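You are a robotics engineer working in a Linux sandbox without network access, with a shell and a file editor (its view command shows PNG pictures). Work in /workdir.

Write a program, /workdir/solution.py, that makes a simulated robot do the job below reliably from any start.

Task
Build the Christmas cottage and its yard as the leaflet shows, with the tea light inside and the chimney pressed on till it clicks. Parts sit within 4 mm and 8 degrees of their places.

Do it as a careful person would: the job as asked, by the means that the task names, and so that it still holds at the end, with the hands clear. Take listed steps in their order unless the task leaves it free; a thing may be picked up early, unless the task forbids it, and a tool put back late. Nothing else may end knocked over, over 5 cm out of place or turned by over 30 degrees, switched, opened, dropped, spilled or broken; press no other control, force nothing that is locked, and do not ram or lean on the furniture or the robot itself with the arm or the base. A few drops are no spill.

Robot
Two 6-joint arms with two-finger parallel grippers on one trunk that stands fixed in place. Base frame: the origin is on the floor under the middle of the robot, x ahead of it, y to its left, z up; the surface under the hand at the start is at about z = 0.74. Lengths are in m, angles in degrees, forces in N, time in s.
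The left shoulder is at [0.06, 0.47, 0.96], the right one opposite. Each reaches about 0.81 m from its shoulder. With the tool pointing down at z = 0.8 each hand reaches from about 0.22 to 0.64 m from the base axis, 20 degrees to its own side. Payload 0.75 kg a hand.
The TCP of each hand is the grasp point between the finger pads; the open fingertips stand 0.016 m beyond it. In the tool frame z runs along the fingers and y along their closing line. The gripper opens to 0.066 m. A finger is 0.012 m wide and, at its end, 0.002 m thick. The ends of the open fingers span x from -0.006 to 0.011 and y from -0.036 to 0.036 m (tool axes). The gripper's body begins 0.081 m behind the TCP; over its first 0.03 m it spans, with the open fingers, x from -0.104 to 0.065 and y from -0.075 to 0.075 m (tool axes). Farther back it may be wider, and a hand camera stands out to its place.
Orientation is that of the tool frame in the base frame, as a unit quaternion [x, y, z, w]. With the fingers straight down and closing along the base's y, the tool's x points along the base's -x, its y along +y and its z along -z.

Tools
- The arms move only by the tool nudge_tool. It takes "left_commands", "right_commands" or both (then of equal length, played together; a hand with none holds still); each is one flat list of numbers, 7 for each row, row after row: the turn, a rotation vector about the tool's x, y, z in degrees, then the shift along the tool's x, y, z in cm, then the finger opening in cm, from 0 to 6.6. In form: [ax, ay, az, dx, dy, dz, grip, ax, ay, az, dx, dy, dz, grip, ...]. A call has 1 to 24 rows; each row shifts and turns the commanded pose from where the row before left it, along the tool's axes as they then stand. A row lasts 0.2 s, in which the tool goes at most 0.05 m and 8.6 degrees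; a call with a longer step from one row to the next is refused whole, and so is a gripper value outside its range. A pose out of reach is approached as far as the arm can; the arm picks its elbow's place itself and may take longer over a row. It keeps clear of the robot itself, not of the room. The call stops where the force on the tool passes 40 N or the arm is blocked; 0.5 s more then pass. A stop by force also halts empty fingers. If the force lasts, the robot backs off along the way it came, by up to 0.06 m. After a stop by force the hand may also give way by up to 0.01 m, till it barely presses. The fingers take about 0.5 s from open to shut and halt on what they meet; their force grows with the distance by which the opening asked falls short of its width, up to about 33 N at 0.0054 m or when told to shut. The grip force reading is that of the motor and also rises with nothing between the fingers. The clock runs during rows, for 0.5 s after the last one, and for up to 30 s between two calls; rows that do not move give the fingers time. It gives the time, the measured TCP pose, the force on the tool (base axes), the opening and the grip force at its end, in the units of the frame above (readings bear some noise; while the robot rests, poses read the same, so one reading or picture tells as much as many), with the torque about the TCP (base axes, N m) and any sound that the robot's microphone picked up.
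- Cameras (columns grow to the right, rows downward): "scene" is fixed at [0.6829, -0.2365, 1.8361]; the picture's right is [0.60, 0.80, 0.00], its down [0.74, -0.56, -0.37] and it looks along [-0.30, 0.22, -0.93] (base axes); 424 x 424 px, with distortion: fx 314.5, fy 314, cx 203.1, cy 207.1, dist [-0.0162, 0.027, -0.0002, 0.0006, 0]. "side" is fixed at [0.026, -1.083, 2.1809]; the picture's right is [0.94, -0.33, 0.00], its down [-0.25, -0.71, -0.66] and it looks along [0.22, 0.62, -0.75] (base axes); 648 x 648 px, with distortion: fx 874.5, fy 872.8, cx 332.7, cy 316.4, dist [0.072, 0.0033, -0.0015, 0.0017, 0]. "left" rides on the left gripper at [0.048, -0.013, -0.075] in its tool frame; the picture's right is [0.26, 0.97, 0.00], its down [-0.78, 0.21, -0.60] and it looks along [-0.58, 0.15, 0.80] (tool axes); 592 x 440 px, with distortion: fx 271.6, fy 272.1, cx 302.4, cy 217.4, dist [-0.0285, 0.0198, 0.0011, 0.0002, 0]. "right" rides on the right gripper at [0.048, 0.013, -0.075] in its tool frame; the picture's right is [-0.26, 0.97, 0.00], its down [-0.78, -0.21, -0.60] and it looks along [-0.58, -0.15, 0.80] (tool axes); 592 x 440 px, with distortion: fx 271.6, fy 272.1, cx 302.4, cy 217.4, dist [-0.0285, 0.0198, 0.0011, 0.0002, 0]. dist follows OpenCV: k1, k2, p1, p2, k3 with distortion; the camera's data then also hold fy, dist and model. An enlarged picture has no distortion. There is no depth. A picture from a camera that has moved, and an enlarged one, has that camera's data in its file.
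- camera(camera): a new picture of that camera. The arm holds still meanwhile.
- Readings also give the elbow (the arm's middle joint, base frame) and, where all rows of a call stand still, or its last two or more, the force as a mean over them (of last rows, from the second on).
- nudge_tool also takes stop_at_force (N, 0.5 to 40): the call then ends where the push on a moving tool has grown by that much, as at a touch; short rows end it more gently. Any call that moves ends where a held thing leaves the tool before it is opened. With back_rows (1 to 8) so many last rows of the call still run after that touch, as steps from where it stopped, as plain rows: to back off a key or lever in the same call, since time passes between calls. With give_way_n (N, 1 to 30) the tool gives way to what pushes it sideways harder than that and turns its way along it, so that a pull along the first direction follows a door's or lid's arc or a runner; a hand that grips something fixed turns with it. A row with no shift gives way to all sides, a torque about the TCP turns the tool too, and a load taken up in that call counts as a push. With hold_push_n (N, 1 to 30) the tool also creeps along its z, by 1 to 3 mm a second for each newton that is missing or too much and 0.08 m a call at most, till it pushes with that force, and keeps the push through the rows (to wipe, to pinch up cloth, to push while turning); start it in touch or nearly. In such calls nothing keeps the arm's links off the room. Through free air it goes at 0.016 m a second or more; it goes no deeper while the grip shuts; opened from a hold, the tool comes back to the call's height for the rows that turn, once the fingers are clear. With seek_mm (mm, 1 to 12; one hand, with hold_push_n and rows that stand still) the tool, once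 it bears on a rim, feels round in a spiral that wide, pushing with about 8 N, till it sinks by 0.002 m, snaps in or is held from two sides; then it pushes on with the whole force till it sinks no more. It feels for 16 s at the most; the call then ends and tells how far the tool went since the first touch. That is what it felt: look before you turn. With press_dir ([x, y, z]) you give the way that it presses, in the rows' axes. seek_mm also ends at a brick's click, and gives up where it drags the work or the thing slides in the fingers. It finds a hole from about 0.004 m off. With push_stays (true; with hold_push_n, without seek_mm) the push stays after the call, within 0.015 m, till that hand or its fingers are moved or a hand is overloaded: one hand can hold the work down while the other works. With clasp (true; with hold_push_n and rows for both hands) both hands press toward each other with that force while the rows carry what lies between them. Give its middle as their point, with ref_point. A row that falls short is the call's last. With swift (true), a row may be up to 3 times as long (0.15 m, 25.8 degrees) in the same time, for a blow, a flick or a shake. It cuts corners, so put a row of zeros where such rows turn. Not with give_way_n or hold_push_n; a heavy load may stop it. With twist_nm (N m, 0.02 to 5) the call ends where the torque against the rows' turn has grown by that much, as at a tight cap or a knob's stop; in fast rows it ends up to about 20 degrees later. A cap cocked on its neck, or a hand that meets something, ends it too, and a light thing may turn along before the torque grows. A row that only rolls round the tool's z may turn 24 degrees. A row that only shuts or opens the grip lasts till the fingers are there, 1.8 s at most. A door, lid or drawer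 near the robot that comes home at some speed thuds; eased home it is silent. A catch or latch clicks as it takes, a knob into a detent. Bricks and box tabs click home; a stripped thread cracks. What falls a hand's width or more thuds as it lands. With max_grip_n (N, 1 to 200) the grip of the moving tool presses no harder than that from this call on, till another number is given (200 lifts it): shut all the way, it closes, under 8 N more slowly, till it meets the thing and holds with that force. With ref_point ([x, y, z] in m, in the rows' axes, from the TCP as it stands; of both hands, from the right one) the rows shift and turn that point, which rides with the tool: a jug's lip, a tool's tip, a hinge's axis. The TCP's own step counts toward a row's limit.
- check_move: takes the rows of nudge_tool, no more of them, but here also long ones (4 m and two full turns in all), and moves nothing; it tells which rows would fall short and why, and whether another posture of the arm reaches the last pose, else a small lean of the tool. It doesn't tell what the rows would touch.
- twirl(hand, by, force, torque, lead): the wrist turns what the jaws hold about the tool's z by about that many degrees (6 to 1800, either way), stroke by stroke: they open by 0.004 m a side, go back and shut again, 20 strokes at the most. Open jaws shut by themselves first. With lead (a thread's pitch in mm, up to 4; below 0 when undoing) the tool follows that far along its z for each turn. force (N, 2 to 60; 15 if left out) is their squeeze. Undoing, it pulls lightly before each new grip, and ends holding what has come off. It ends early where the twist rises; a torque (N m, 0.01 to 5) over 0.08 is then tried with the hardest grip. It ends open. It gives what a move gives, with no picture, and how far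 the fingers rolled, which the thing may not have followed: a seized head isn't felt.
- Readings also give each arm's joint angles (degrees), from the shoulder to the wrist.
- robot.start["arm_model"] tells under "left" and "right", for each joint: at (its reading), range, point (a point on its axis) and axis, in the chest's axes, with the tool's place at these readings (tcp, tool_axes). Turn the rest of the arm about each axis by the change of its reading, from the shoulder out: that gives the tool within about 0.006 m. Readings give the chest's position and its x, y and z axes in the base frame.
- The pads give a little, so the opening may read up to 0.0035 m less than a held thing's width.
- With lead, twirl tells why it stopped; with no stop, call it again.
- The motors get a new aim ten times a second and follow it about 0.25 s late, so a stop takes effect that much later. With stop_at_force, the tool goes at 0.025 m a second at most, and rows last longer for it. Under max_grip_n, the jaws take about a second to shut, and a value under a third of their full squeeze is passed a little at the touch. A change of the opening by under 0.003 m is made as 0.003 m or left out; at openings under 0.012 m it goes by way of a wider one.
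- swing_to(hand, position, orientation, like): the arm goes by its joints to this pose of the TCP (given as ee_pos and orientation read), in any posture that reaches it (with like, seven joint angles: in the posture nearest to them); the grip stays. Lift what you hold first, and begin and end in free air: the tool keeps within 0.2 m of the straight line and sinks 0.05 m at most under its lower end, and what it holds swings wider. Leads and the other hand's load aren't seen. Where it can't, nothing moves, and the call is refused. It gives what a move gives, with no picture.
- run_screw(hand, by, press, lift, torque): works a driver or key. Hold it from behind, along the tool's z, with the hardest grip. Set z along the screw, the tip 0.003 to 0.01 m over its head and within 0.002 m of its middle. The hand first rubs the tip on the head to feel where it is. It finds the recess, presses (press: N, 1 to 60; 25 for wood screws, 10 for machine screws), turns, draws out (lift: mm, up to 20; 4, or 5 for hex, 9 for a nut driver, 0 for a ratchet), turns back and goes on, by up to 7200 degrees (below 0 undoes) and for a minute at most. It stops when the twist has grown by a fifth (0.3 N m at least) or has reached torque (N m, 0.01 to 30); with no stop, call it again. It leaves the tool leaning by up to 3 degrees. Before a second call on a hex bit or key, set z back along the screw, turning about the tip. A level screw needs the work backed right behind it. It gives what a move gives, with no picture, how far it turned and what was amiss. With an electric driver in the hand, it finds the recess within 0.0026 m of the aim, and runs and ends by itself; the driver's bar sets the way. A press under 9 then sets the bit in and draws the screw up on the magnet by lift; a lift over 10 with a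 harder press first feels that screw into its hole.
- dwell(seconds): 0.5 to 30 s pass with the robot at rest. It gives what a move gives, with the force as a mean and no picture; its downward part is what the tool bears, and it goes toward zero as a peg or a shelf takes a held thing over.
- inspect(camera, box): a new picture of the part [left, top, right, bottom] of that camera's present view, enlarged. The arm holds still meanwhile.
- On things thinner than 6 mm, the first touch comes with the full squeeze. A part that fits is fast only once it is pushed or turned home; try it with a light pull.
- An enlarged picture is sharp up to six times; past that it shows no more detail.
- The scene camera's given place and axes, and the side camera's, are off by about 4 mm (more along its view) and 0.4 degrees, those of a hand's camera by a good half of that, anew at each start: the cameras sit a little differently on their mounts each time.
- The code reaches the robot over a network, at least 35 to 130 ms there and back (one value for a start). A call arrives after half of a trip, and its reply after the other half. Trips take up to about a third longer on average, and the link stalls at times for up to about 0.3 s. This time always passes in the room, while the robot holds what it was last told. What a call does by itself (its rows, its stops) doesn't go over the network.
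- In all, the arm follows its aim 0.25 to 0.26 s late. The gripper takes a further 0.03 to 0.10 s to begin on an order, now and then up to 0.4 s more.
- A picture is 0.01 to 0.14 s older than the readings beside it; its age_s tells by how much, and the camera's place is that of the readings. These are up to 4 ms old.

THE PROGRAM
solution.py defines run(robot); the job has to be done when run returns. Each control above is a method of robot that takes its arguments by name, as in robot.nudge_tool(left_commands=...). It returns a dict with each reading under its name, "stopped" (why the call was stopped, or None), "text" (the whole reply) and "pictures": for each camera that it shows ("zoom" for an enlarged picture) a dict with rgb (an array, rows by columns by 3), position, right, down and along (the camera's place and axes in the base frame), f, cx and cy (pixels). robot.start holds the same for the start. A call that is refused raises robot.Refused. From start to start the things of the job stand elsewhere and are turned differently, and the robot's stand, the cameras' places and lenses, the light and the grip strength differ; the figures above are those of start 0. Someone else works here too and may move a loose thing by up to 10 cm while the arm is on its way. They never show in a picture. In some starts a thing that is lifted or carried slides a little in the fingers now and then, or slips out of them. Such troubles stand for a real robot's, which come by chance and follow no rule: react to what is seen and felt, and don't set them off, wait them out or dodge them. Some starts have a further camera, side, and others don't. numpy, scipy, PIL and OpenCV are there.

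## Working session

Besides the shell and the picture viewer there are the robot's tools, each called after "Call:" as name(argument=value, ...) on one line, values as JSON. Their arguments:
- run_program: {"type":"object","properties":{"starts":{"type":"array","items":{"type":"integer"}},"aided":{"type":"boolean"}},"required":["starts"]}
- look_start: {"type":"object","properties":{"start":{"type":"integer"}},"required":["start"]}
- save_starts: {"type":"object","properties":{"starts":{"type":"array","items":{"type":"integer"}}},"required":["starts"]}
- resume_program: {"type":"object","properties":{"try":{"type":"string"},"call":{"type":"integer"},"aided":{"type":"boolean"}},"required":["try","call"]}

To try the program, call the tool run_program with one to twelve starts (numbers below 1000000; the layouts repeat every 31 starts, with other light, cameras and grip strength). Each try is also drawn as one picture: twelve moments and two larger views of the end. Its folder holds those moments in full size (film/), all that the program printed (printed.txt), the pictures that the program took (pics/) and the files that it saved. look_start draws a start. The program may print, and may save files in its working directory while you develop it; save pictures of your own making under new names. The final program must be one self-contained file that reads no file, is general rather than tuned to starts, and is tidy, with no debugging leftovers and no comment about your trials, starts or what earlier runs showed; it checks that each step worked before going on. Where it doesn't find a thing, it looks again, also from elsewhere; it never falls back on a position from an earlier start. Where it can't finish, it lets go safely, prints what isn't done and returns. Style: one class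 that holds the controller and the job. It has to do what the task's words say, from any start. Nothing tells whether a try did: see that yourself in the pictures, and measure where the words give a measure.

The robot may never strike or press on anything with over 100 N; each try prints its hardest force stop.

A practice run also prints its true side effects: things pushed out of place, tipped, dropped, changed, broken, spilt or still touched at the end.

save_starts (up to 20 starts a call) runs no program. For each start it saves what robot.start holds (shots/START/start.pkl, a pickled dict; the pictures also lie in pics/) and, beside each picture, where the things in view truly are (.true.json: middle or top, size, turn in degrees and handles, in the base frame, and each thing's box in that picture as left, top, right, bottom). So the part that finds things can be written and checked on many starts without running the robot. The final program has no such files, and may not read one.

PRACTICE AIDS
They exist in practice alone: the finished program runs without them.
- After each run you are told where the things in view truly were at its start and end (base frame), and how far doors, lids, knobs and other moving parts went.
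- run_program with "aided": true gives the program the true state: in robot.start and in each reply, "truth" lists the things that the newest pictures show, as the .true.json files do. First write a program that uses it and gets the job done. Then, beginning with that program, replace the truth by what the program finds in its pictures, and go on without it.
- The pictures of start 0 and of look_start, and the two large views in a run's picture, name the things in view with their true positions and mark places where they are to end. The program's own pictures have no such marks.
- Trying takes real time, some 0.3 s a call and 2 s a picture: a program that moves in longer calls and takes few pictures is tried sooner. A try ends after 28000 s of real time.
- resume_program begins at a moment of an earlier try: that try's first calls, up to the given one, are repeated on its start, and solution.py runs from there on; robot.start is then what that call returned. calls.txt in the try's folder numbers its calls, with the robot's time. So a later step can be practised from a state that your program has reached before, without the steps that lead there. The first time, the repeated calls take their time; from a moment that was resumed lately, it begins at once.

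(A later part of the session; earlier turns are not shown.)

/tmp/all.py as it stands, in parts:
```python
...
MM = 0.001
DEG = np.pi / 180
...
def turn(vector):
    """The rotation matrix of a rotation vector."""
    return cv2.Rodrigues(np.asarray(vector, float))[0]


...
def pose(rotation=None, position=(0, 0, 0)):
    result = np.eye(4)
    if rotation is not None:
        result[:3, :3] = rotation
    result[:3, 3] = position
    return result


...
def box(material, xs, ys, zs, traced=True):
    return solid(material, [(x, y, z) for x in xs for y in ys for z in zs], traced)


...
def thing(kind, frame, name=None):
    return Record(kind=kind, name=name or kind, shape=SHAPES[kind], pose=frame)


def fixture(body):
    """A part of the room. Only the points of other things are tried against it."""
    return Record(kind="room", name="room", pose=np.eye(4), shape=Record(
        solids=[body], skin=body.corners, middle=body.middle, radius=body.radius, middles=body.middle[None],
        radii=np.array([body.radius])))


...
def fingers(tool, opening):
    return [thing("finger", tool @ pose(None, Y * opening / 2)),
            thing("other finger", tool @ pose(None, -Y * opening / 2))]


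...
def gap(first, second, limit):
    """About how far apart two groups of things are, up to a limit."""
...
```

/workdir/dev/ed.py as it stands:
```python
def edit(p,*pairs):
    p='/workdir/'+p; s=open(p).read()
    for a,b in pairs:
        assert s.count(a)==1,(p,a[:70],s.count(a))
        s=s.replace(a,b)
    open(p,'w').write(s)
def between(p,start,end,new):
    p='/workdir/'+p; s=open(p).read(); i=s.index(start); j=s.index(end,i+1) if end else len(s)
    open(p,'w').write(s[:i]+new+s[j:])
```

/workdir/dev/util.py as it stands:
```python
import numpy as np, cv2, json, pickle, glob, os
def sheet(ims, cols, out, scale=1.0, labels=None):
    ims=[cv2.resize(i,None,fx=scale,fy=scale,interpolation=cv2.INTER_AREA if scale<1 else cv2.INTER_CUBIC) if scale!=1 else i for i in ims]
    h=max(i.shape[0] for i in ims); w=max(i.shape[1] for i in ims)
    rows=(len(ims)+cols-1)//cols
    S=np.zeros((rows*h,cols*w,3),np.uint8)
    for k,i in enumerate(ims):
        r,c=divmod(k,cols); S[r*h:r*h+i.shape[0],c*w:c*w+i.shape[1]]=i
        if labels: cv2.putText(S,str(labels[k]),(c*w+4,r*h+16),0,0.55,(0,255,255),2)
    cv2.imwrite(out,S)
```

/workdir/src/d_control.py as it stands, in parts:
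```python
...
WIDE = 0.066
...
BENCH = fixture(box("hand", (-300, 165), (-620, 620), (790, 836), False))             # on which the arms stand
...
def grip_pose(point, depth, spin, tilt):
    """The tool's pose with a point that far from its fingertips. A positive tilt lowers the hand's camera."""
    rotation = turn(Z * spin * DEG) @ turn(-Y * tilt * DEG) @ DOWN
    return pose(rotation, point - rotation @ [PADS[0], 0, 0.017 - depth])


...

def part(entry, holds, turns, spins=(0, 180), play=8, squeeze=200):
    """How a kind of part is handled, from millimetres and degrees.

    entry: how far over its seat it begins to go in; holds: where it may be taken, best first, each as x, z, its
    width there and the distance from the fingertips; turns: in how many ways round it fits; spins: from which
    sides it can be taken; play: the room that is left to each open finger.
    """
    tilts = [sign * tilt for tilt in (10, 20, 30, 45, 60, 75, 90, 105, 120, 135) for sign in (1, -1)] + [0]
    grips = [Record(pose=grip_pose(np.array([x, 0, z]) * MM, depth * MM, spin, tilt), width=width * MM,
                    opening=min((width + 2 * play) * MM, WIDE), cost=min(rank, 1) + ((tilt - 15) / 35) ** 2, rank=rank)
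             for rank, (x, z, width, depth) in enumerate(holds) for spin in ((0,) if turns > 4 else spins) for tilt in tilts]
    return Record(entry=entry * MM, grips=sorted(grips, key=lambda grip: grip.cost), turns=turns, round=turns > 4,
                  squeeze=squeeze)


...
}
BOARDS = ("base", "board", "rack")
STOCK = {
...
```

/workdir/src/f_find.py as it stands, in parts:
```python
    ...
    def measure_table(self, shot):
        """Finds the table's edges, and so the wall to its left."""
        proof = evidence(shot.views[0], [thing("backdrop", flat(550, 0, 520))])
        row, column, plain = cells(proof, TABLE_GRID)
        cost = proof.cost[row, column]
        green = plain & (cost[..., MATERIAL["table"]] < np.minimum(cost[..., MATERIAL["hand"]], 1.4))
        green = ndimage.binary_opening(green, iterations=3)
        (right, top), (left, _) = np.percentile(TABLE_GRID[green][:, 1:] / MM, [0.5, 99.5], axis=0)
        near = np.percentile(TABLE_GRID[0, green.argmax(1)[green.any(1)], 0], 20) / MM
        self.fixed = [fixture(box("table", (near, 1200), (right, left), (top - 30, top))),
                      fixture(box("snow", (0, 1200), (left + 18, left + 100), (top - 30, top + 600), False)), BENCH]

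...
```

```bash
cd /workdir && cat src/c_vision.py
```

```text
# ---------------------------------------------------------------- seeing

def view_of(picture):
    """A picture with its camera's data. The pose's axes are right, down and along."""
    left, _, right = np.linalg.svd(np.array([picture["right"], picture["down"], picture["along"]]).T)
    return Record(rgb=np.asarray(picture["rgb"], np.float32), pose=pose(left @ right, picture["position"]),
                  focal=np.array([picture["f"], picture.get("fy", picture["f"])]),
                  centre=np.array([picture["cx"], picture["cy"]]), dist=np.array(picture["dist"]) if "dist" in picture else None,
                  size=np.array(np.shape(picture["rgb"])[1::-1]), hands=[])


def project(view, points):
    local = (points - view.pose[:3, 3]) @ view.pose[:3, :3]
    plane = local[..., :2] / np.maximum(local[..., 2:], 1e-4)
    if view.dist is not None:
        k1, k2, p1, p2, k3 = view.dist
        x, y = plane[..., 0], plane[..., 1]
        r = np.minimum(x * x + y * y, 2.5)
        gain = 1 + r * (k1 + r * (k2 + r * k3))
        plane = np.stack([x * gain + 2 * p1 * x * y + p2 * (r + 2 * x * x),
                          y * gain + 2 * p2 * x * y + p1 * (r + 2 * y * y)], -1)
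    return plane * view.focal + view.centre


def in_view(view, pixels, border=2):
    return np.all((pixels >= border) & (pixels <= view.size - 1 - border), -1)


def colours_at(image, pixels):
    """Interpolated colours at an array of pixels with at least two leading dimensions."""
    rows = np.ascontiguousarray(np.clip(pixels, -9, 9999).reshape(len(pixels), -1, 2), np.float32)
    return cv2.remap(image, rows, None, cv2.INTER_LINEAR,
                     borderMode=cv2.BORDER_REPLICATE).reshape(pixels.shape[:-1] + image.shape[2:])


def cast(things, eye, rays):
    """How far each ray goes, and the material that it meets (-1 for none)."""
    depth, material = np.full(len(rays), np.inf), np.full(len(rays), -1)
    for item in things:
        toward = carry(item.pose, item.shape.middle) - eye
        passing = np.flatnonzero(toward @ toward - (rays @ toward) ** 2 < (item.shape.radius + 0.003) ** 2)
        if not len(passing):
            continue
        origin, local = carry(inverse(item.pose), eye), rays[passing] @ item.pose[:3, :3]
        toward = item.shape.middles - origin
        near = (toward ** 2).sum(1)[:, None] - (toward @ local.T) ** 2 < item.shape.radii[:, None] ** 2
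        for index in np.flatnonzero(near.any(1)):
            body, chosen = item.shape.solids[index], passing[near[index]]
            slope = body.planes[:, :3] @ local[near[index]].T
            reach = -(body.planes[:, :3] @ origin + body.planes[:, 3])[:, None] / np.where(np.abs(slope) < 1e-9, 1e-9, slope)
            enter = np.where(slope < 0, reach, -np.inf).max(0)
            leave = np.where(slope >= 0, reach, np.inf).min(0)
            hit = (enter < leave) & (enter > 0) & (enter < depth[chosen])
            depth[chosen[hit]], material[chosen[hit]] = enter[hit], body.material
    return depth, material


def outline(view, things, targets, spacing=4.0):
    """Points on the targets' visible edges, with the colours to be expected on their two sides."""
    eye, found = view.pose[:3, 3], []
    for index, item in enumerate(targets):
        model = item.shape
        sight = carry(inverse(item.pose), eye) - model.points
        front = [(face * sight).sum(1) > 0 for face in model.faces]
        seen = model.length * norm(np.cross(model.along, unit(sight))) * view.focal[0] / norm(sight)
        keep = (front[0] != front[1]) & (model.lot * spacing < seen)
        found.append(np.c_[carry(item.pose, model.points[keep]), model.along[keep] @ item.pose[:3, :3].T,
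                           model.material[keep], np.full(keep.sum(), index)])
    found = np.vstack(found)
    found = found[in_view(view, project(view, found[:, :3]), 4) & ((found[:, :3] - eye) @ view.pose[:3, 2] > 0.02)]
    points, own = found[:, :3], found[:, 6].astype(int)
    distance, rays = norm(points - eye), unit(points - eye)
    across = unit(np.cross(rays, found[:, 3:6]))
    step = 1.2 / view.focal[0] * across
    depth, material = cast(things + view.hands, eye, unit(np.vstack([rays - step, rays + step, rays - 3 * step, rays + 3 * step, rays])))
    depth, material = depth.reshape(5, -1), material.reshape(5, -1)
    expected, unknown = PALETTE[material[:2]], material[:2] <= 0
    if unknown.any():
        expected[unknown] = colours_at(view.rgb, project(view, eye + rays + [-6 * step, 6 * step]))[unknown]
    contrast = np.log(expected[1] + 20) - np.log(expected[0] + 20)
    keep = ((material[:2] == own).any(0) & ((material[:4] > 0) | (depth[:4] > distance + 5 * MM)).all(0)
            & (norm(contrast) > 0.12 + 0.3 * unknown.any(0)) & (depth[4] > distance - 1.5 * MM))
    points = points - np.outer(own == MATERIAL["hole"], Z * 1.2 * MM)
    pixel = np.maximum(distance / view.focal[0], np.isin(own, BRISTLY) * MM)
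    return Record(points=points[keep], across=across[keep], pixel=pixel[keep], contrast=contrast[keep],
                  step=(expected[1] - expected[0])[keep], owner=found[keep, 7].astype(int))


def edge_slopes(edges, targets, directions):
    """How far the targets' twists take each edge point along a direction of its own."""
    origins = np.array([item.pose[:3, 3] for item in targets])[edges.owner]
    slopes = np.zeros((len(origins), len(targets), 6))
    slopes[np.arange(len(origins)), edges.owner] = np.c_[directions, np.cross(edges.points - origins, directions)]
    return slopes.reshape(len(origins), 6 * len(targets))


def hue_of(colours):
    return colours - colours.mean(-1, keepdims=True)


def agreement(steps, contrast, strictness):
    """The part of each step of colour that goes the way of the contrast, less a share of the rest."""
    agreeing = (steps * unit(contrast)).sum(-1)
    return agreeing - strictness * np.sqrt(np.maximum((steps ** 2).sum(-1) - agreeing ** 2, 0))


def find_edges(view, edges, reach):
    """For each edge point: how many pixels across it the picture's edge lies, and how sure that is.

    An edge counts if it has the expected contrast, or else, as the light may undo that, the expected change of hue.
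    """
    pixels = project(view, edges.points)
    stride = project(view, edges.points + edges.across * edges.pixel[:, None]) - pixels
    sideways = stride[:, ::-1] * [1, -1]
    offsets = np.arange(-np.ceil(reach) - 4, np.ceil(reach) + 4.1, 0.5)
    grid = (pixels[:, None, None] + offsets[:, None, None] * stride[:, None, None]
            + np.array([-1.2, 0, 1.2])[:, None] * sideways[:, None, None])
    profile = colours_at(view.rgb, grid).mean(2)
    slope = 2 * ndimage.gaussian_filter1d(profile, 1.8, axis=1, order=1, mode="nearest")
    relative = slope / (ndimage.gaussian_filter1d(profile, 3, axis=1, mode="nearest") + 20)
    contrast = edges.contrast[:, None]
    hue = hue_of(contrast)
    strength = np.clip([agreement(relative, contrast, 0.4) / (0.14 * norm(contrast)),
                        (agreement(hue_of(relative), hue, 0.4) - 0.004) / (0.14 * norm(hue) + 0.01) * (norm(hue) > 0.05)], 0, 1)
    rise = np.array([(slope * unit(edges.step)[:, None]).sum(2), norm(slope + hue_of(slope))])
    peak = (rise >= np.roll(rise, 1, 2)) & (rise > np.roll(rise, -1, 2)) & (np.abs(offsets) <= reach)
    share = np.clip(rise / np.maximum((rise * peak).max(2, keepdims=True), 1e-6), 0, 1)
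    strength[1] *= 0.7
    merit = peak * strength * np.sqrt(share) * np.exp(-(offsets / reach) ** 2)
    way, rows = merit.max(2).argmax(0), np.arange(len(pixels))
    best = np.clip(merit[way, rows].argmax(1), 1, len(offsets) - 2)
    low, top, high = (rise[way, rows, best + shift] for shift in (-1, 0, 1))
    offset = offsets[best] + 0.25 * np.clip((high - low) / np.maximum(2 * top - low - high, 1e-6), -1, 1)
    return offset, strength[way, rows, best] ** 2 * (merit[way, rows, best] > 0.1) * in_view(view, pixels, 3)


def align(views, others, targets, spread, start, reaches):
    """Twists the targets, within their joint covariance, till their edges lie on the pictures' edges.

    Gives the twists, their new covariance, and for each target how many edge points were to be seen and found.
    """
    stiffness, change = linalg.block_diag(np.linalg.inv(spread), 1 / 0.3 ** 2), np.r_[start, 0]
    for reach in reaches:
        placed = [moved(item, twisted(item.pose, twist)) for item, twist in zip(targets, change[:-1].reshape(-1, 6))]
        rows = [np.zeros((0, len(change) + 3))]
        for view in views:
            edges = outline(view, others + placed, placed)
            if len(edges.points):
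                slopes = edge_slopes(edges, placed, edges.across / edges.pixel[:, None])
                offset, sure = find_edges(view, edges, reach)
                rows.append(np.c_[slopes, np.sign(edges.step.sum(1)), offset + slopes @ change[:-1], sure, edges.owner])
        rows = np.vstack(rows)
        slopes, (offset, sure, owner) = rows[:, :-3], rows[:, -3:].T
        for width in np.geomspace(reach, max(reach / 4, 1.0), 5):
            weight = sure / (1 + ((offset - slopes @ change) / width) ** 2) ** 2 / (1.5 * width) ** 2
            system = slopes.T @ (slopes * weight[:, None]) + stiffness
            change = np.linalg.solve(system, slopes.T @ (weight * offset))
    hits = (sure > 0.1) & (np.abs(offset - slopes @ change) < 1.6)
    seen, found = (np.bincount(owner.astype(int), weights, len(targets)) for weights in (None, hits))
    return Record(change=change[:-1], spread=np.linalg.inv(system)[:-1, :-1], seen=seen, found=found)


def search(view, others, targets, spread, trials=3000):
    """The targets' twists, within their joint covariance, at which their edges agree best with the picture."""
    edges = outline(view, others + targets, targets)
    if len(edges.points) < 6:
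        return np.zeros(len(spread))
    edges = Record(**{name: values[::len(edges.points) // 250 + 1] for name, values in vars(edges).items()})
    root = np.linalg.cholesky(spread)
    slopes = edge_slopes(edges, targets, edges.across / edges.pixel[:, None]) @ root
    power, axes = np.linalg.eigh(slopes.T @ slopes / len(slopes))
    sizes = np.sqrt(np.maximum(power[-6:], 1e-9))
    axes, pixels = root @ axes[:, -6:] / sizes, project(view, edges.points)
    rates = np.stack([project(view, edges.points + MM * axis) - pixels for axis in np.eye(3)], -1) / MM
    drift = np.stack([edge_slopes(edges, targets, rates[:, row]) @ axes for row in (0, 1)], 1)
    stride = np.einsum("nij,nj->ni", rates, edges.across * edges.pixel[:, None])
    spans, best, step = 3 * sizes, np.zeros((1, 6)), np.inf
    while step > 2 and spans.max() > 3:
        step = 2.0
        while np.prod(2 * (spans // step) + 1) * len(best) > trials:
            step *= 1.1
        tries = (best[:, None] + lattice(*zip(np.eye(6) * step, (spans // step).astype(int)))).reshape(-1, 6)
        image = np.log(cv2.GaussianBlur(view.rgb, (0, 0), 0.7 * step) + 20)
        places = pixels + (drift @ tries.T).transpose(2, 0, 1)
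        rise = colours_at(image, places + 1.2 * step * stride) - colours_at(image, places - 1.2 * step * stride)
        scores = np.clip(agreement(rise, edges.contrast, 0.7) / (0.6 * norm(edges.contrast)), 0, 1).mean(1)
        best = tries[np.argsort(-scores * np.exp(-norm(tries / sizes) ** 2 / 80))[:4]]
        spans = np.minimum(spans, 0.7 * step)
    return axes @ best[0]


def lattice(*steps):
    """All sums of whole multiples of some twists, each given as (twist, greatest multiple)."""
    counts = np.meshgrid(*[np.arange(-count, count + 1) for _, count in steps])
    return sum(count.reshape(-1, 1) * np.asarray(twist) for count, (twist, _) in zip(counts, steps))


def spread_of(shift, angle):
    """A covariance, from millimetres and degrees (each one number or one for each axis)."""
    return np.diag(np.r_[np.ones(3) * shift * MM, np.ones(3) * angle * DEG] ** 2)



# ---------------------------------------------------------------- finding things by their colours

HUE_AXES = np.array([[0.333, 0.333, 0.333], [0.707, 0, -0.707], [-0.408, 0.816, -0.408]], np.float32)
BEARINGS = unit(Rotation.create_group("I").apply([0.3, 0.15, 1]))


def evidence(view, things, step=2):
    """For each material: how much better it explains each pixel than the known things do, from -1 to 1."""
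    pixels = np.stack(np.meshgrid(*[np.arange(0.0, size, step) for size in view.size]), -1)
    lens = np.array([[view.focal[0], 0, view.centre[0]], [0, view.focal[1], view.centre[1]], [0, 0, 1]])
    plane = cv2.undistortPoints(pixels.reshape(-1, 1, 2), lens, view.dist)[:, 0]
    depth, material = (values.reshape(pixels.shape[:2]) for values in
                       cast(things + view.hands, view.pose[:3, 3], unit(np.c_[plane, np.ones(len(plane))]) @ view.pose[:3, :3].T))
    colour, palette = np.log(cv2.GaussianBlur(view.rgb, (0, 0), 0.8)[::step, ::step] + 20), np.log(PALETTE + 20, dtype=np.float32)
    green = np.where(material > 0, colour @ [-1, 2, -1], -1)
    table = np.median(colour[green > np.percentile(green[material > 0], 82)], axis=0)
    colour, palette = (colour - table + palette[MATERIAL["table"]]) @ HUE_AXES.T, palette @ HUE_AXES.T
    light, warmth, verdure = (colour[..., axis, None] - palette[:, axis] for axis in range(3))
    tinge = (warmth ** 2 + verdure ** 2) / (0.025 + 0.15 * norm(palette[:, 1:])) ** 2
    own_light, own_tinge = (np.take_along_axis(values, np.maximum(material, 0)[..., None], -1)[..., 0] for values in (light, tinge))
    plain = (material > 0) * np.exp(-own_tinge / 2 - (own_light / 0.4) ** 2)
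    shade = ndimage.gaussian_filter(plain * own_light, 15) / (ndimage.gaussian_filter(plain, 15) + 0.02)
    cost = np.log1p(((light - shade[..., None]) / 0.22) ** 2 + tinge)
    known = np.full(depth.shape, 2.2)
    for index in np.unique(material[material > 0]):
        known = np.where(ndimage.maximum_filter(material == index, 5), np.minimum(known, cost[..., index]), known)
    gain = np.clip(known[..., None] - cost, -1, 1)
    gain[cost[..., MATERIAL["hand"]] < known] *= 0.2
    return Record(view=view, step=step, gain=gain, cost=cost, 
                  depth=np.where(ndimage.maximum_filter(material == 0, 7) | (material < 0), 0, depth))


def cells(proof, points):
    """Where points lie in the evidence, and whether they are in plain view there."""
    pixels = project(proof.view, points)
    column, row = np.moveaxis((np.clip(pixels, 0, proof.view.size - 2) / proof.step + 0.5).astype(int), -1, 0)
    return row, column, in_view(proof.view, pixels) & (norm(points - proof.view.pose[:3, 3]) < proof.depth[row, column] + 0.01)


def surface_of(members, most=400):
    """Samples of some things' surface about its middle, in the first one's frame, and from which bearings they show."""
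    members = [moved(member, inverse(members[0].pose) @ member.pose) for member in members]
    rows = np.vstack([np.c_[carry(member.pose, rows[:, :3]), rows[:, 3:6] @ member.pose[:3, :3].T, rows[:, 6]]
                      for member in members for rows in [member.shape.patches]])
    marks = np.cumsum(norm(rows[:, 3:6]) ** 0.5)
    chosen, counts = np.unique(np.searchsorted(marks, np.linspace(0, marks[-1], most)), return_counts=True)
    points, areas = rows[chosen, :3], rows[chosen, 3:6] * (counts / norm(rows[chosen, 3:6]) ** 0.5 * marks[-1] / most)[:, None]
    bare = [(cast(members, eye, unit(points - eye))[0] > norm(points - eye) - 2 * MM) | (areas @ eye < 0) for eye in 2 * BEARINGS]
    middle = np.average(points, 0, norm(areas))
    return Record(middle=middle, points=points - middle, areas=areas, material=rows[chosen, 6].astype(int), bare=np.array(bare))


def fitness(proofs, surface, turns, places, every=1, least=-1):
    """For each pose of a surface: the area that speaks for it less that which speaks against, and all that shows."""
    points = surface.points[::every] @ turns.transpose(0, 2, 1) + places[:, None]
    scores, areas = 0, 0
    for proof in proofs:
        toward = np.einsum("nij,ni->nj", turns, unit(proof.view.pose[:3, 3] - places))
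        row, column, plain = cells(proof, points)
        area = np.maximum(toward @ surface.areas[::every].T, 0) * (plain & surface.bare[(toward @ BEARINGS.T).argmax(1), ::every])
        scores = scores + (area * np.maximum(proof.gain[row, column, surface.material[::every]], least)).sum(1)
        areas = areas + area.sum(1)
    return scores, areas


def ground(supports, points):
    """The height of the table or the board under each point."""
    height = np.zeros(points.shape[:-1])
    for item in supports:
        top, local = item.shape.solids[0], carry(inverse(item.pose), points)[..., :2]
        over = np.all((local > top.low[:2]) & (local < top.high[:2]), -1)
        height = np.maximum(height, over * (item.pose[2, 3] + top.high[2]))
    return height


def likely_poses(proofs, members, supports, region, stances, least):
    """The most likely poses of a thing that rests somewhere in a region, best first, each with its score."""
    random, model, surface = np.random.default_rng(0), members[0].shape, surface_of(members)
    skin = model.skin[np.r_[np.unique((model.skin @ BEARINGS.T).argmax(0)), 0:len(model.skin):len(model.skin) // 30]]
    skin, pace = skin - surface.middle, max(model.radius / 6, 6 * MM)

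    def rated(turns, spots, sinks, every=1):
        spots = np.c_[spots, np.zeros(len(spots))]
        points = skin @ turns.transpose(0, 2, 1) + spots[:, None]
        floor = ground(supports, spots)
        spots[:, 2] = (ground(supports, points) - points[..., 2]).max(1) - sinks
        scores, areas = fitness(proofs, surface, turns, spots, every, least)
        perched = np.where(turns[:, 2, 2] > 0.9999, 0.012, spots[:, 2] - floor)
        return spots, scores - 5 * perched * np.abs(scores), scores / (areas + 1e-9)

    grid = np.stack(np.meshgrid(*[np.arange(low, high, pace) for low, high in region], [0], indexing="ij"), -1).squeeze(2)
    grid[..., 2] = ground(supports, grid) + min(-skin[:, 2].min(), 0.025)
    rough, _ = fitness(proofs, surface, np.tile(np.eye(3), (grid.size // 3, 1, 1)), grid.reshape(-1, 3), 8, 0)
    rough = ndimage.gaussian_filter(rough.reshape(grid.shape[:2]), 1).ravel()
    found, grid, faint = [], grid.reshape(-1, 3)[:, :2], 0.3 * rough.max()
    for _ in range(10):
        if rough.max() <= faint:
            break
        peak = grid[rough.argmax()]
        rough[norm(grid - peak) < 2.6 * pace] = 0
        turns, sinks = (np.repeat(values, 8, 0) for values in stances)
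        spots = peak + random.normal(size=(len(turns), 2)) * pace
        scores = rated(turns, spots, sinks, 4)[1].reshape(-1, 8)
        ranking = np.argsort(-scores.max(1))
        best = np.union1d(ranking[:8], ranking[stances[0][ranking, 2, 2] > 0.9999][:2])
        best, rows = 8 * best + scores[best].argmax(1), 24 * np.arange(len(best))
        for scale in np.geomspace(1.2, 0.12, 9):
            turns, spots, sinks = (np.repeat(values[best], 24, 0) for values in (turns, spots, sinks))
            noise = random.normal(size=(len(turns), 5)) * scale * (np.arange(len(turns)) % 24 > 0)[:, None]
            noise[:, 2:4] *= turns[:, 2:, 2] < 0.9999
            turns, spots = Rotation.from_rotvec(noise[:, 2:] * 12 * DEG).as_matrix() @ turns, spots + noise[:, :2] * pace
            places, scores, shares = rated(turns, spots, sinks, 2 if scale > 0.4 else 1)
            best = rows + scores.reshape(-1, 24).argmax(1)
        found += [Record(pose=pose(turns[row], places[row] - turns[row] @ surface.middle), score=scores[row], share=shares[row])
                  for row in best]
    return sorted(found, key=lambda option: -option.score)
```

```bash
cd /workdir && cat dev/dv.py dev/pl.py dev/t21.py dev/sm dev/lr dev/ed.py; ls runs/025; ls runs/025/*start7* | head -50; ls shots/0 shots/0/pics; df -h /workdir | tail -1
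```

```text
import sys,glob,pickle,json,time; sys.path.insert(0,'/workdir/dev')
from util import sheet
_s=''.join(open(f).read() for f in sorted(glob.glob('/workdir/src/*.py')))+'\n'+open('/workdir/dev/devkit.py').read()
open('/tmp/all.py','w').write(_s); exec(compile(_s,'/tmp/all.py','exec'))
def load(path):
    class Up(pickle.Unpickler):
        def persistent_load(p,k): return SHAPES[k]
    b=Dev.__new__(Dev); n,d=Up(open(sorted(glob.glob(path))[-1],'rb')).load(); vars(b).update(d); b.logf=sys.stdout; b.robot=Record(n=n,t=0); return b
from dv import *
def why(b,name,parent,spot):
    it=b.things[name]; kind=PARTS[it.kind]; seat=b.things[parent].pose@spot
    print(name,middle_of(it)*1e3,'axis',it.pose[:3,2],'seat',seat[:3,3]*1e3)
    for arm in b.arms.values():
        for what,frames,rise in (('take',ways_round(it.pose,kind.turns if kind.round else 1),.04),('set',ways_round(seat,kind.turns),kind.entry+.02)):
            r=[(l.cost,np.degrees(np.arctan2(-g.pose[2,0],-g.pose[2,2])),g.rank) for g in kind.grips for l in [b.easiest(arm,it,frames,g,rise,12)] if l]
            print(' ',arm.hand,what,len(r),[('%.1f %d r%d'%x) for x in sorted(r)[:8]])
if __name__=='__main__':
    b=load(sys.argv[1]); 
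    for n,p,s in STEPS:
        if n==sys.argv[2]: why(b,n,p,s)
from pl import *
for f in sorted(glob.glob('../runs/023*/cp_fail*')):
    b=load(f); 
    for n,p,s in STEPS:
        if n.replace(' ','') in f:
            it=b.things[n]; print(f[8:],middle_of(it)*1e3,it.pose[:3,2],it.sure,it.holder and it.holder.hand)
            if it.pose[2,3]>0:
                if not b.plan_for(it,b.things[p].pose@s): b.plan_aside(it)
#!/usr/bin/env python3
# usage: sm RUN [START..] : one line per step
import sys,glob,re
run='%03d'%int(sys.argv[1])
for d in sorted(glob.glob(f'/workdir/runs/{run}_start*'),key=lambda d:int(d.split('start')[1])):
    s=d.split('start')[1]
    if sys.argv[2:] and s not in sys.argv[2:]: continue
    out=[]; cur=['pre',0,0,[],0]
    def flush():
        n,taps,ho,tr,c=cur
        t=[]
        for x in tr:
            if t and t[-1][0]==x: t[-1][1]+=1
            else: t.append([x,1])
        out.append(n.replace(' ','')+':%d'%taps+'H'*ho+(' @%s['%c+'; '.join(x+('*%d'%k if k>1 else '') for x,k in t)+']' if t else ''))
    for l in open(d+'/log.txt'):
        m=re.match(r'\[(\d+) \d+s\] (.*)',l)
        if not m:
            if re.match(r'\S*(Error|Trouble|Refused)',l): cur[3].append('EXC '+l.strip()[:80])
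            continue
        c,t=m.groups()
        if t.startswith('====='): flush(); cur=[re.sub(r' \d+s real','',t[6:]),0,0,[],c]
        elif t.startswith('touch'): cur[1]+=1
        elif t.startswith('passed'): cur[2]+=1
        elif t.startswith('TROUBLE'): cur[3].append(t[8:].replace('the ','').replace(cur[0],'X').replace('is not where it was expected','?').replace('no grip takes X to its place','noplan'))
        elif t.startswith(('GAVE UP','NOT ','ASIDE')): cur[3].append(t[:7] if t[0]=='G' else t[:40])
        elif t.startswith('  reply'): cur[3].append('<'+re.sub(r"[\[\]']|None |sound: ",'',t[8:])[:40]+'>')
    flush(); print(s+':',' '.join(out))
#!/bin/bash
# usage: lr RUN START FROM TO [WIDTH]: log lines of these calls
grep -v "reply None .'head[^']*'.$" /workdir/runs/$(printf %03d $((10#$1)))_start$2/log.txt | awk -v a=$3 -v b=$4 '{n=substr($1,2)+0} n>=a && n<=b' | cut -c1-${5:-170}
def edit(p,*pairs):
    p='/workdir/'+p; s=open(p).read()
    for a,b in pairs:
        assert s.count(a)==1,(p,a[:70],s.count(a))
        s=s.replace(a,b)
    open(p,'w').write(s)
def between(p,start,end,new):
    p='/workdir/'+p; s=open(p).read(); i=s.index(start); j=s.index(end,i+1) if end else len(s)
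    open(p,'w').write(s[:i]+new+s[j:])
shots/0:
pics
start.pkl

shots/0/pics:
000_left.json
000_left.png
000_left.true.json
000_right.json
000_right.png
000_right.true.json
000_scene.json
000_scene.png
000_scene.true.json
000_side.json
000_side.png
000_side.true.json
/dev/vda        252G   12G   70G  15% /ls: cannot access 'runs/025': No such file or directory
ls: cannot access 'runs/025/*start7*': No such file or directory
```

```bash
cd /workdir && ls runs | tail -30; ls runs/025_start7 | head -60
```

```text
014_start4
014_start5
014_start8
014_start9
015_start14
015_start4
016_start0
017_start0
018_start0
019_start0
020_start0
021_start0
022_start0
023_start1
023_start4
023_start5
023_start8
023_start9
024_start6
024_start9
025_start0
025_start10
025_start12
025_start14
025_start2
025_start3
025_start6
025_start7
026_start7
026_start9
calls.txt
cp_doorwall_457.pkl
cp_drag_102.pkl
cp_end_1910.pkl
cp_failchimney_500.pkl
cp_failpinktree_752.pkl
cp_failredtree_1116.pkl
cp_fence1_1850.pkl
cp_fence2_1897.pkl
cp_gable1_335.pkl
cp_gable2_372.pkl
cp_greentree_556.pkl
cp_lamp_1643.pkl
cp_located_71.pkl
cp_pin_1312.pkl
cp_pin_1541.pkl
cp_pin_1745.pkl
cp_pin_35.pkl
cp_pin_44.pkl
cp_pin_466.pkl
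cp_pin_53.pkl
cp_pin_576.pkl
cp_pin_595.pkl
cp_pin_617.pkl
cp_pin_62.pkl
cp_pin_71.pkl
cp_post1_136.pkl
cp_post2_165.pkl
cp_post3_205.pkl
cp_post4_250.pkl
cp_roof_500.pkl
cp_snowman_1588.pkl
cp_survey_19.pkl
cp_tealight_293.pkl
cp_windowwall_414.pkl
film
film.png
log.txt
pics
printed.txt
see
solution.py
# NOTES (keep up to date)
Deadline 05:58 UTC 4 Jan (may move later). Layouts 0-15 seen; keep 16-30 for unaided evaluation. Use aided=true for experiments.
```

View /workdir/shots/0/pics/000_side.png

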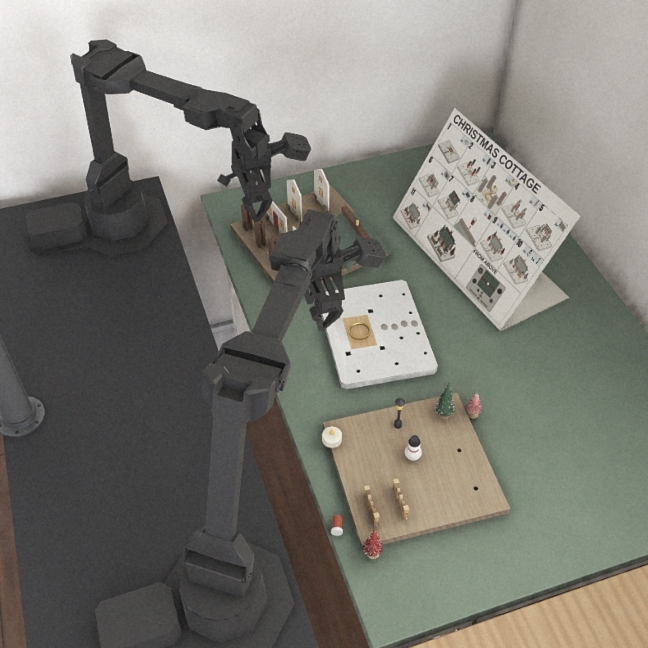

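```bash
cd /workdir && cat dev/util.py; python -c "
import sys; sys.path.insert(0,'dev')
import cv2,numpy as np
ims=[cv2.resize(cv2.imread(f'shots/{s}/pics/000_scene.png'),(330,330),interpolation=cv2.INTER_AREA) for s in range(16)]
cv2.imwrite('/tmp/s.png',np.vstack([np.hstack(ims[i:i+4]) for i in range(0,16,4)]))
"
```

```text
import numpy as np, cv2, json, pickle, glob, os
def sheet(ims, cols, out, scale=1.0, labels=None):
    ims=[cv2.resize(i,None,fx=scale,fy=scale,interpolation=cv2.INTER_AREA if scale<1 else cv2.INTER_CUBIC) if scale!=1 else i for i in ims]
    h=max(i.shape[0] for i in ims); w=max(i.shape[1] for i in ims)
    rows=(len(ims)+cols-1)//cols
    S=np.zeros((rows*h,cols*w,3),np.uint8)
    for k,i in enumerate(ims):
        r,c=divmod(k,cols); S[r*h:r*h+i.shape[0],c*w:c*w+i.shape[1]]=i
        if labels: cv2.putText(S,str(labels[k]),(c*w+4,r*h+16),0,0.55,(0,255,255),2)
    cv2.imwrite(out,S)
```

View /tmp/s.png

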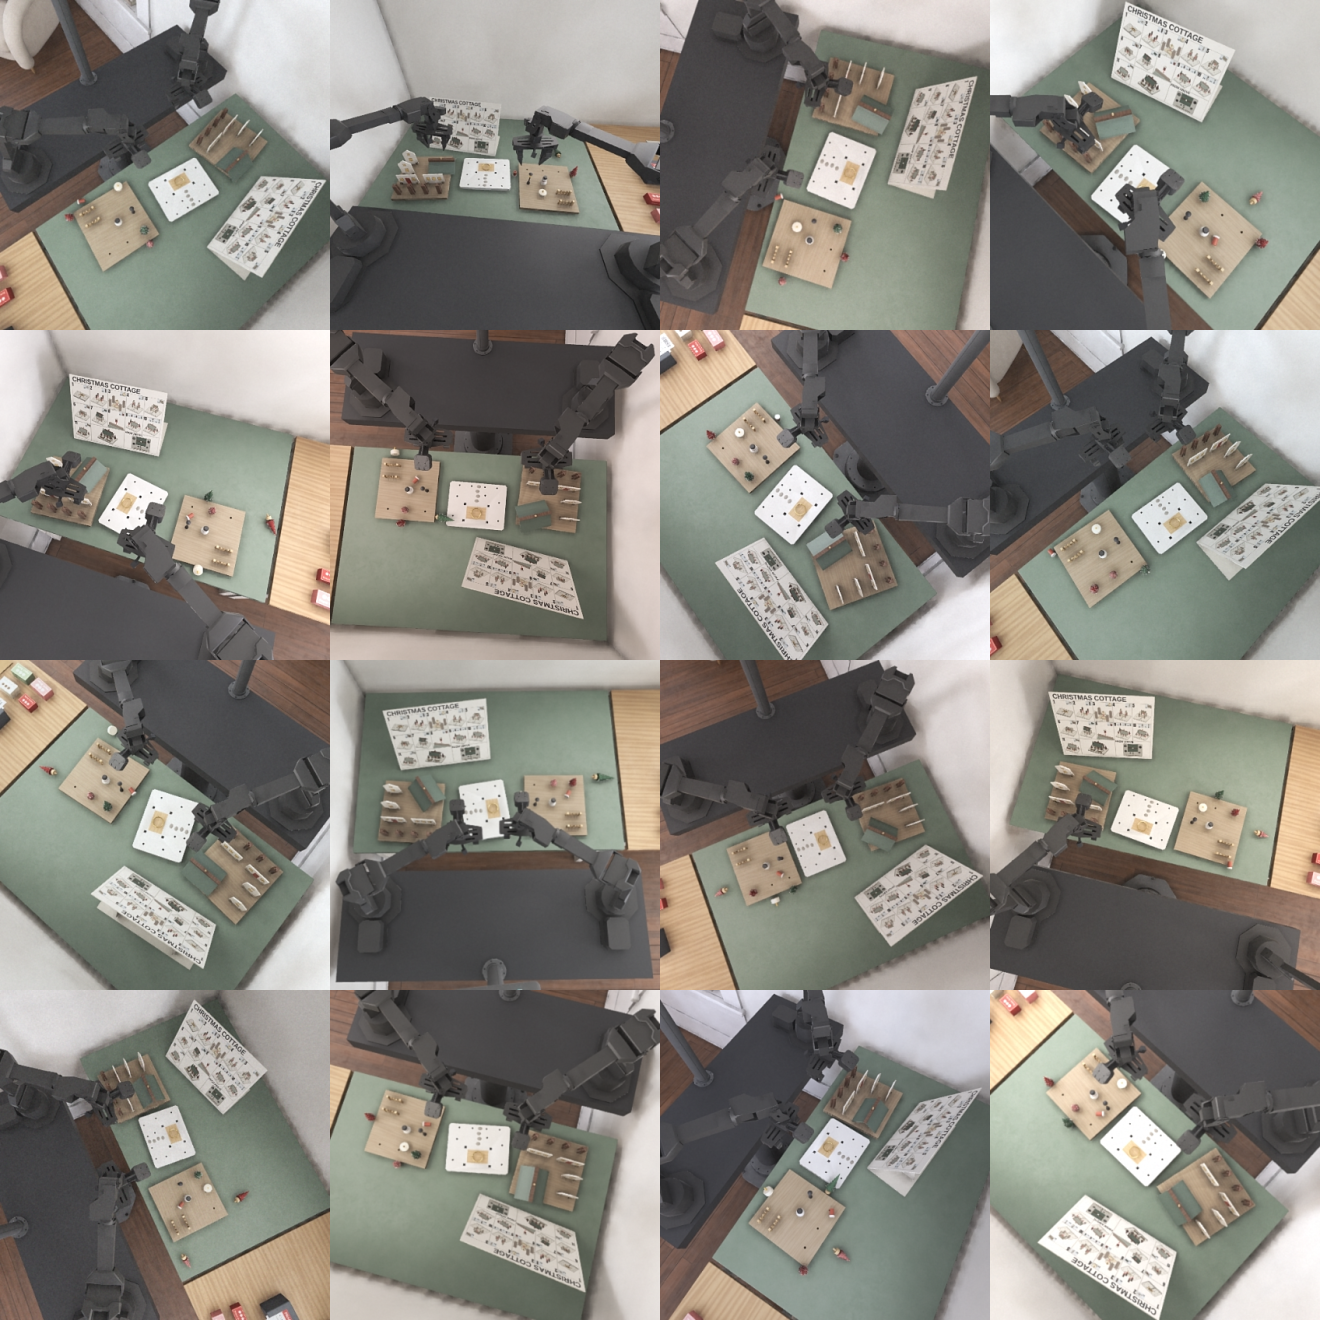

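```bash
cd /workdir && tar czf bak/ctx9a.tgz src dev/*.py && cat > /tmp/e.py <<'EOF'
import sys; sys.path.insert(0,'/workdir/dev')
from ed import *
between('src/d_control.py','def part(entry','BOARDS = ', '''def part(kind, entry, holds, turns, spins=(0, 180), play=8, squeeze=200, ends=None):
    """How a kind of part is handled, from millimetres and degrees.

    entry: how far over its seat it begins to go in; holds: where it may be taken, best first, each as x, z, its
    width there and the distance from the fingertips; turns: in how many ways round it fits; spins: from which
    sides it can be taken; play: the room that is left to each open finger; ends: its length, if it may be taken by its ends.
    """
    tilts = [sign * tilt for tilt in (10, 20, 30, 45, 60, 75, 90, 105, 120, 135) for sign in (1, -1)] + [0]
    ways = [(grip_pose(np.array([x, 0, z]) * MM, depth * MM, spin, tilt), width, min(rank, 1) + ((tilt - 15) / 35) ** 2, rank)
            for rank, (x, z, width, depth) in enumerate(holds) for spin in ((0,) if turns > 4 else spins) for tilt in tilts]
    ways += [(pose(turn(X * 90 * DEG), Z * ends / 2 * MM) @ grip_pose(0 * Z, 4 * MM, spin, 0), ends, 5, len(holds))
             for spin in (0, 180) if ends]
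    grips = [Record(pose=tool, width=width * MM, opening=min((width + 2 * play) * MM, WIDE), cost=cost, rank=rank)
             for tool, width, cost, rank in ways if gap(fingers(tool, (width + 4) * MM), [thing(kind, np.eye(4))], MM) > 0]
    return Record(kind=kind, entry=entry * MM, grips=sorted(grips, key=lambda grip: grip.cost), turns=turns, round=turns > 4,
                  squeeze=squeeze)


def altered(record, **changes):
    return Record(**{**vars(record), **changes})


PARTS = {handling.kind: handling for handling in (
    part("post", 15, [(0, 58, 18, 13), (0, 25, 18, 6)], 1, spins=(0, 90, 180, 270)),
    part("gable", 70, [(0, 88, 4, 13), (-20, 68, 4, 9), (20, 68, 4, 9)], 2),
    part("window wall", 70, [(0, 60, 4, 13), (-30, 62, 4, 9), (30, 62, 4, 9)], 2),
    part("door wall", 70, [(0, 63, 4, 13), (-30, 62, 4, 9), (30, 62, 4, 9)], 2),
    part("roof", 12, [(0, 55, 14, 6), (-35, 55, 14, 6), (35, 55, 14, 6)], 2),
    part("fence", 12, [(0, 23, 6, 13), (-28, 25, 9, 9), (28, 25, 9, 9)], 2),
    part("tea light", 5, [(0, 13.5, 38, 5), (0, 9, 38, 9)], 24, play=7, squeeze=12),
    part("chimney", 12, [(0, 28.5, 21, 7), (0, 13, 17, 5), (0, 6, 17, 5)], 24, ends=31),
    part("green tree", 12, [(0, 20, 41, 7), (0, 66, 25, 9), (0, 88, 15, 8), (0, 4, 22, 6)], 24, play=9),
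    part("red tree", 12, [(0, 20, 37, 7), (0, 52, 25, 9), (0, 71, 15, 8), (0, 4, 22, 6)], 24, play=9),
    part("pink tree", 12, [(0, 20, 33, 7), (0, 40, 25, 9), (0, 58, 14, 6), (0, 4, 22, 6)], 24, play=9),
    part("snowman", 12, [(0, 39, 23, 10), (0, 15, 32, 8), (0, 56, 15, 4)], 24),
    part("lamp", 12, [(0, 76, 19, 11), (0, 7, 15, 5), (0, 38, 5.4, 9)], 24))}
''')
edit('src/f_find.py',("""                      fixture(box("snow", (0, 1200), (left + 18, left + 100), (top - 30, top + 600), False)), BENCH]""",
"""                      fixture(box("snow", (0, 1200), (left + 18, left + 100), (top - 30, top + 600), False)), BENCH,
                      fixture(box("hand", (near - 100, 1200), (right - 600, right - 20), (top - 30, top), False)),
                      fixture(box("hand", (near - 100, 1200), (right - 600, right - 130), (top, top + 120), False))]"""),
 ("and so the wall to its left.","and so the wall to its left and the laden side table to its right."))
EOF
python /tmp/e.py; cd dev; export OMP_NUM_THREADS=1 OPENBLAS_NUM_THREADS=1; cat > /tmp/t.py <<'EOF'
import sys; sys.path.insert(0,'/workdir/dev')
import time; t=time.time()
from dv import *
print(time.time()-t)
for k,p in PARTS.items():
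    print(k,len(p.grips))
    for r in sorted({g.rank for g in p.grips}):
        ts=sorted({int(round(np.degrees(np.arctan2(-g.pose[2,0],-g.pose[2,2])))) for g in p.grips if g.rank==r})
        print('   r%d'%r,'all' if len(ts)==21 else ts)
EOF
python /tmp/t.py
```

```text
1.7694306373596191
post 168
   r0 all
   r1 all
gable 126
   r0 all
   r1 all
   r2 all
window wall 126
   r0 all
   r1 all
   r2 all
door wall 126
   r0 all
   r1 all
   r2 all
roof 78
   r0 [-75, -60, -45, -30, -20, -10, 0, 10, 20, 30, 45, 60, 75]
   r1 [-75, -60, -45, -30, -20, -10, 0, 10, 20, 30, 45, 60, 75]
   r2 [-75, -60, -45, -30, -20, -10, 0, 10, 20, 30, 45, 60, 75]
fence 126
   r0 all
   r1 all
   r2 all
tea light 42
   r0 all
   r1 all
chimney 65
   r0 all
   r1 all
   r2 all
   r3 [0, 63]
green tree 71
   r0 all
   r1 all
   r2 all
   r3 [-135, -120, -105, -90, 90, 105, 120, 135]
red tree 72
   r0 all
   r1 all
   r2 all
   r3 [-135, -120, -105, -90, 75, 90, 105, 120, 135]
pink tree 69
   r0 all
   r1 [-120, -105, -90, -75, -60, -45, -30, -20, -10, 0, 10, 20, 30, 45, 60, 75, 90, 105, 120]
   r2 [-120, -105, -90, -75, -60, -45, -30, -20, -10, 0, 10, 20, 30, 45, 60, 75, 90, 105, 120]
   r3 [-135, -120, -105, -90, -75, 75, 90, 105, 120, 135]
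snowman 45
   r0 [-120, -105, -90, -75, -60, -45, -30, -20, -10, 0, 10, 20, 30, 45, 60, 75, 90, 105]
   r1 all
   r2 [-30, -20, -10, 0, 10, 20]
lamp 53
   r0 all
   r1 all
   r2 [-135, -120, -105, -90, -75, -60, 60, 75, 90, 105, 120]
```

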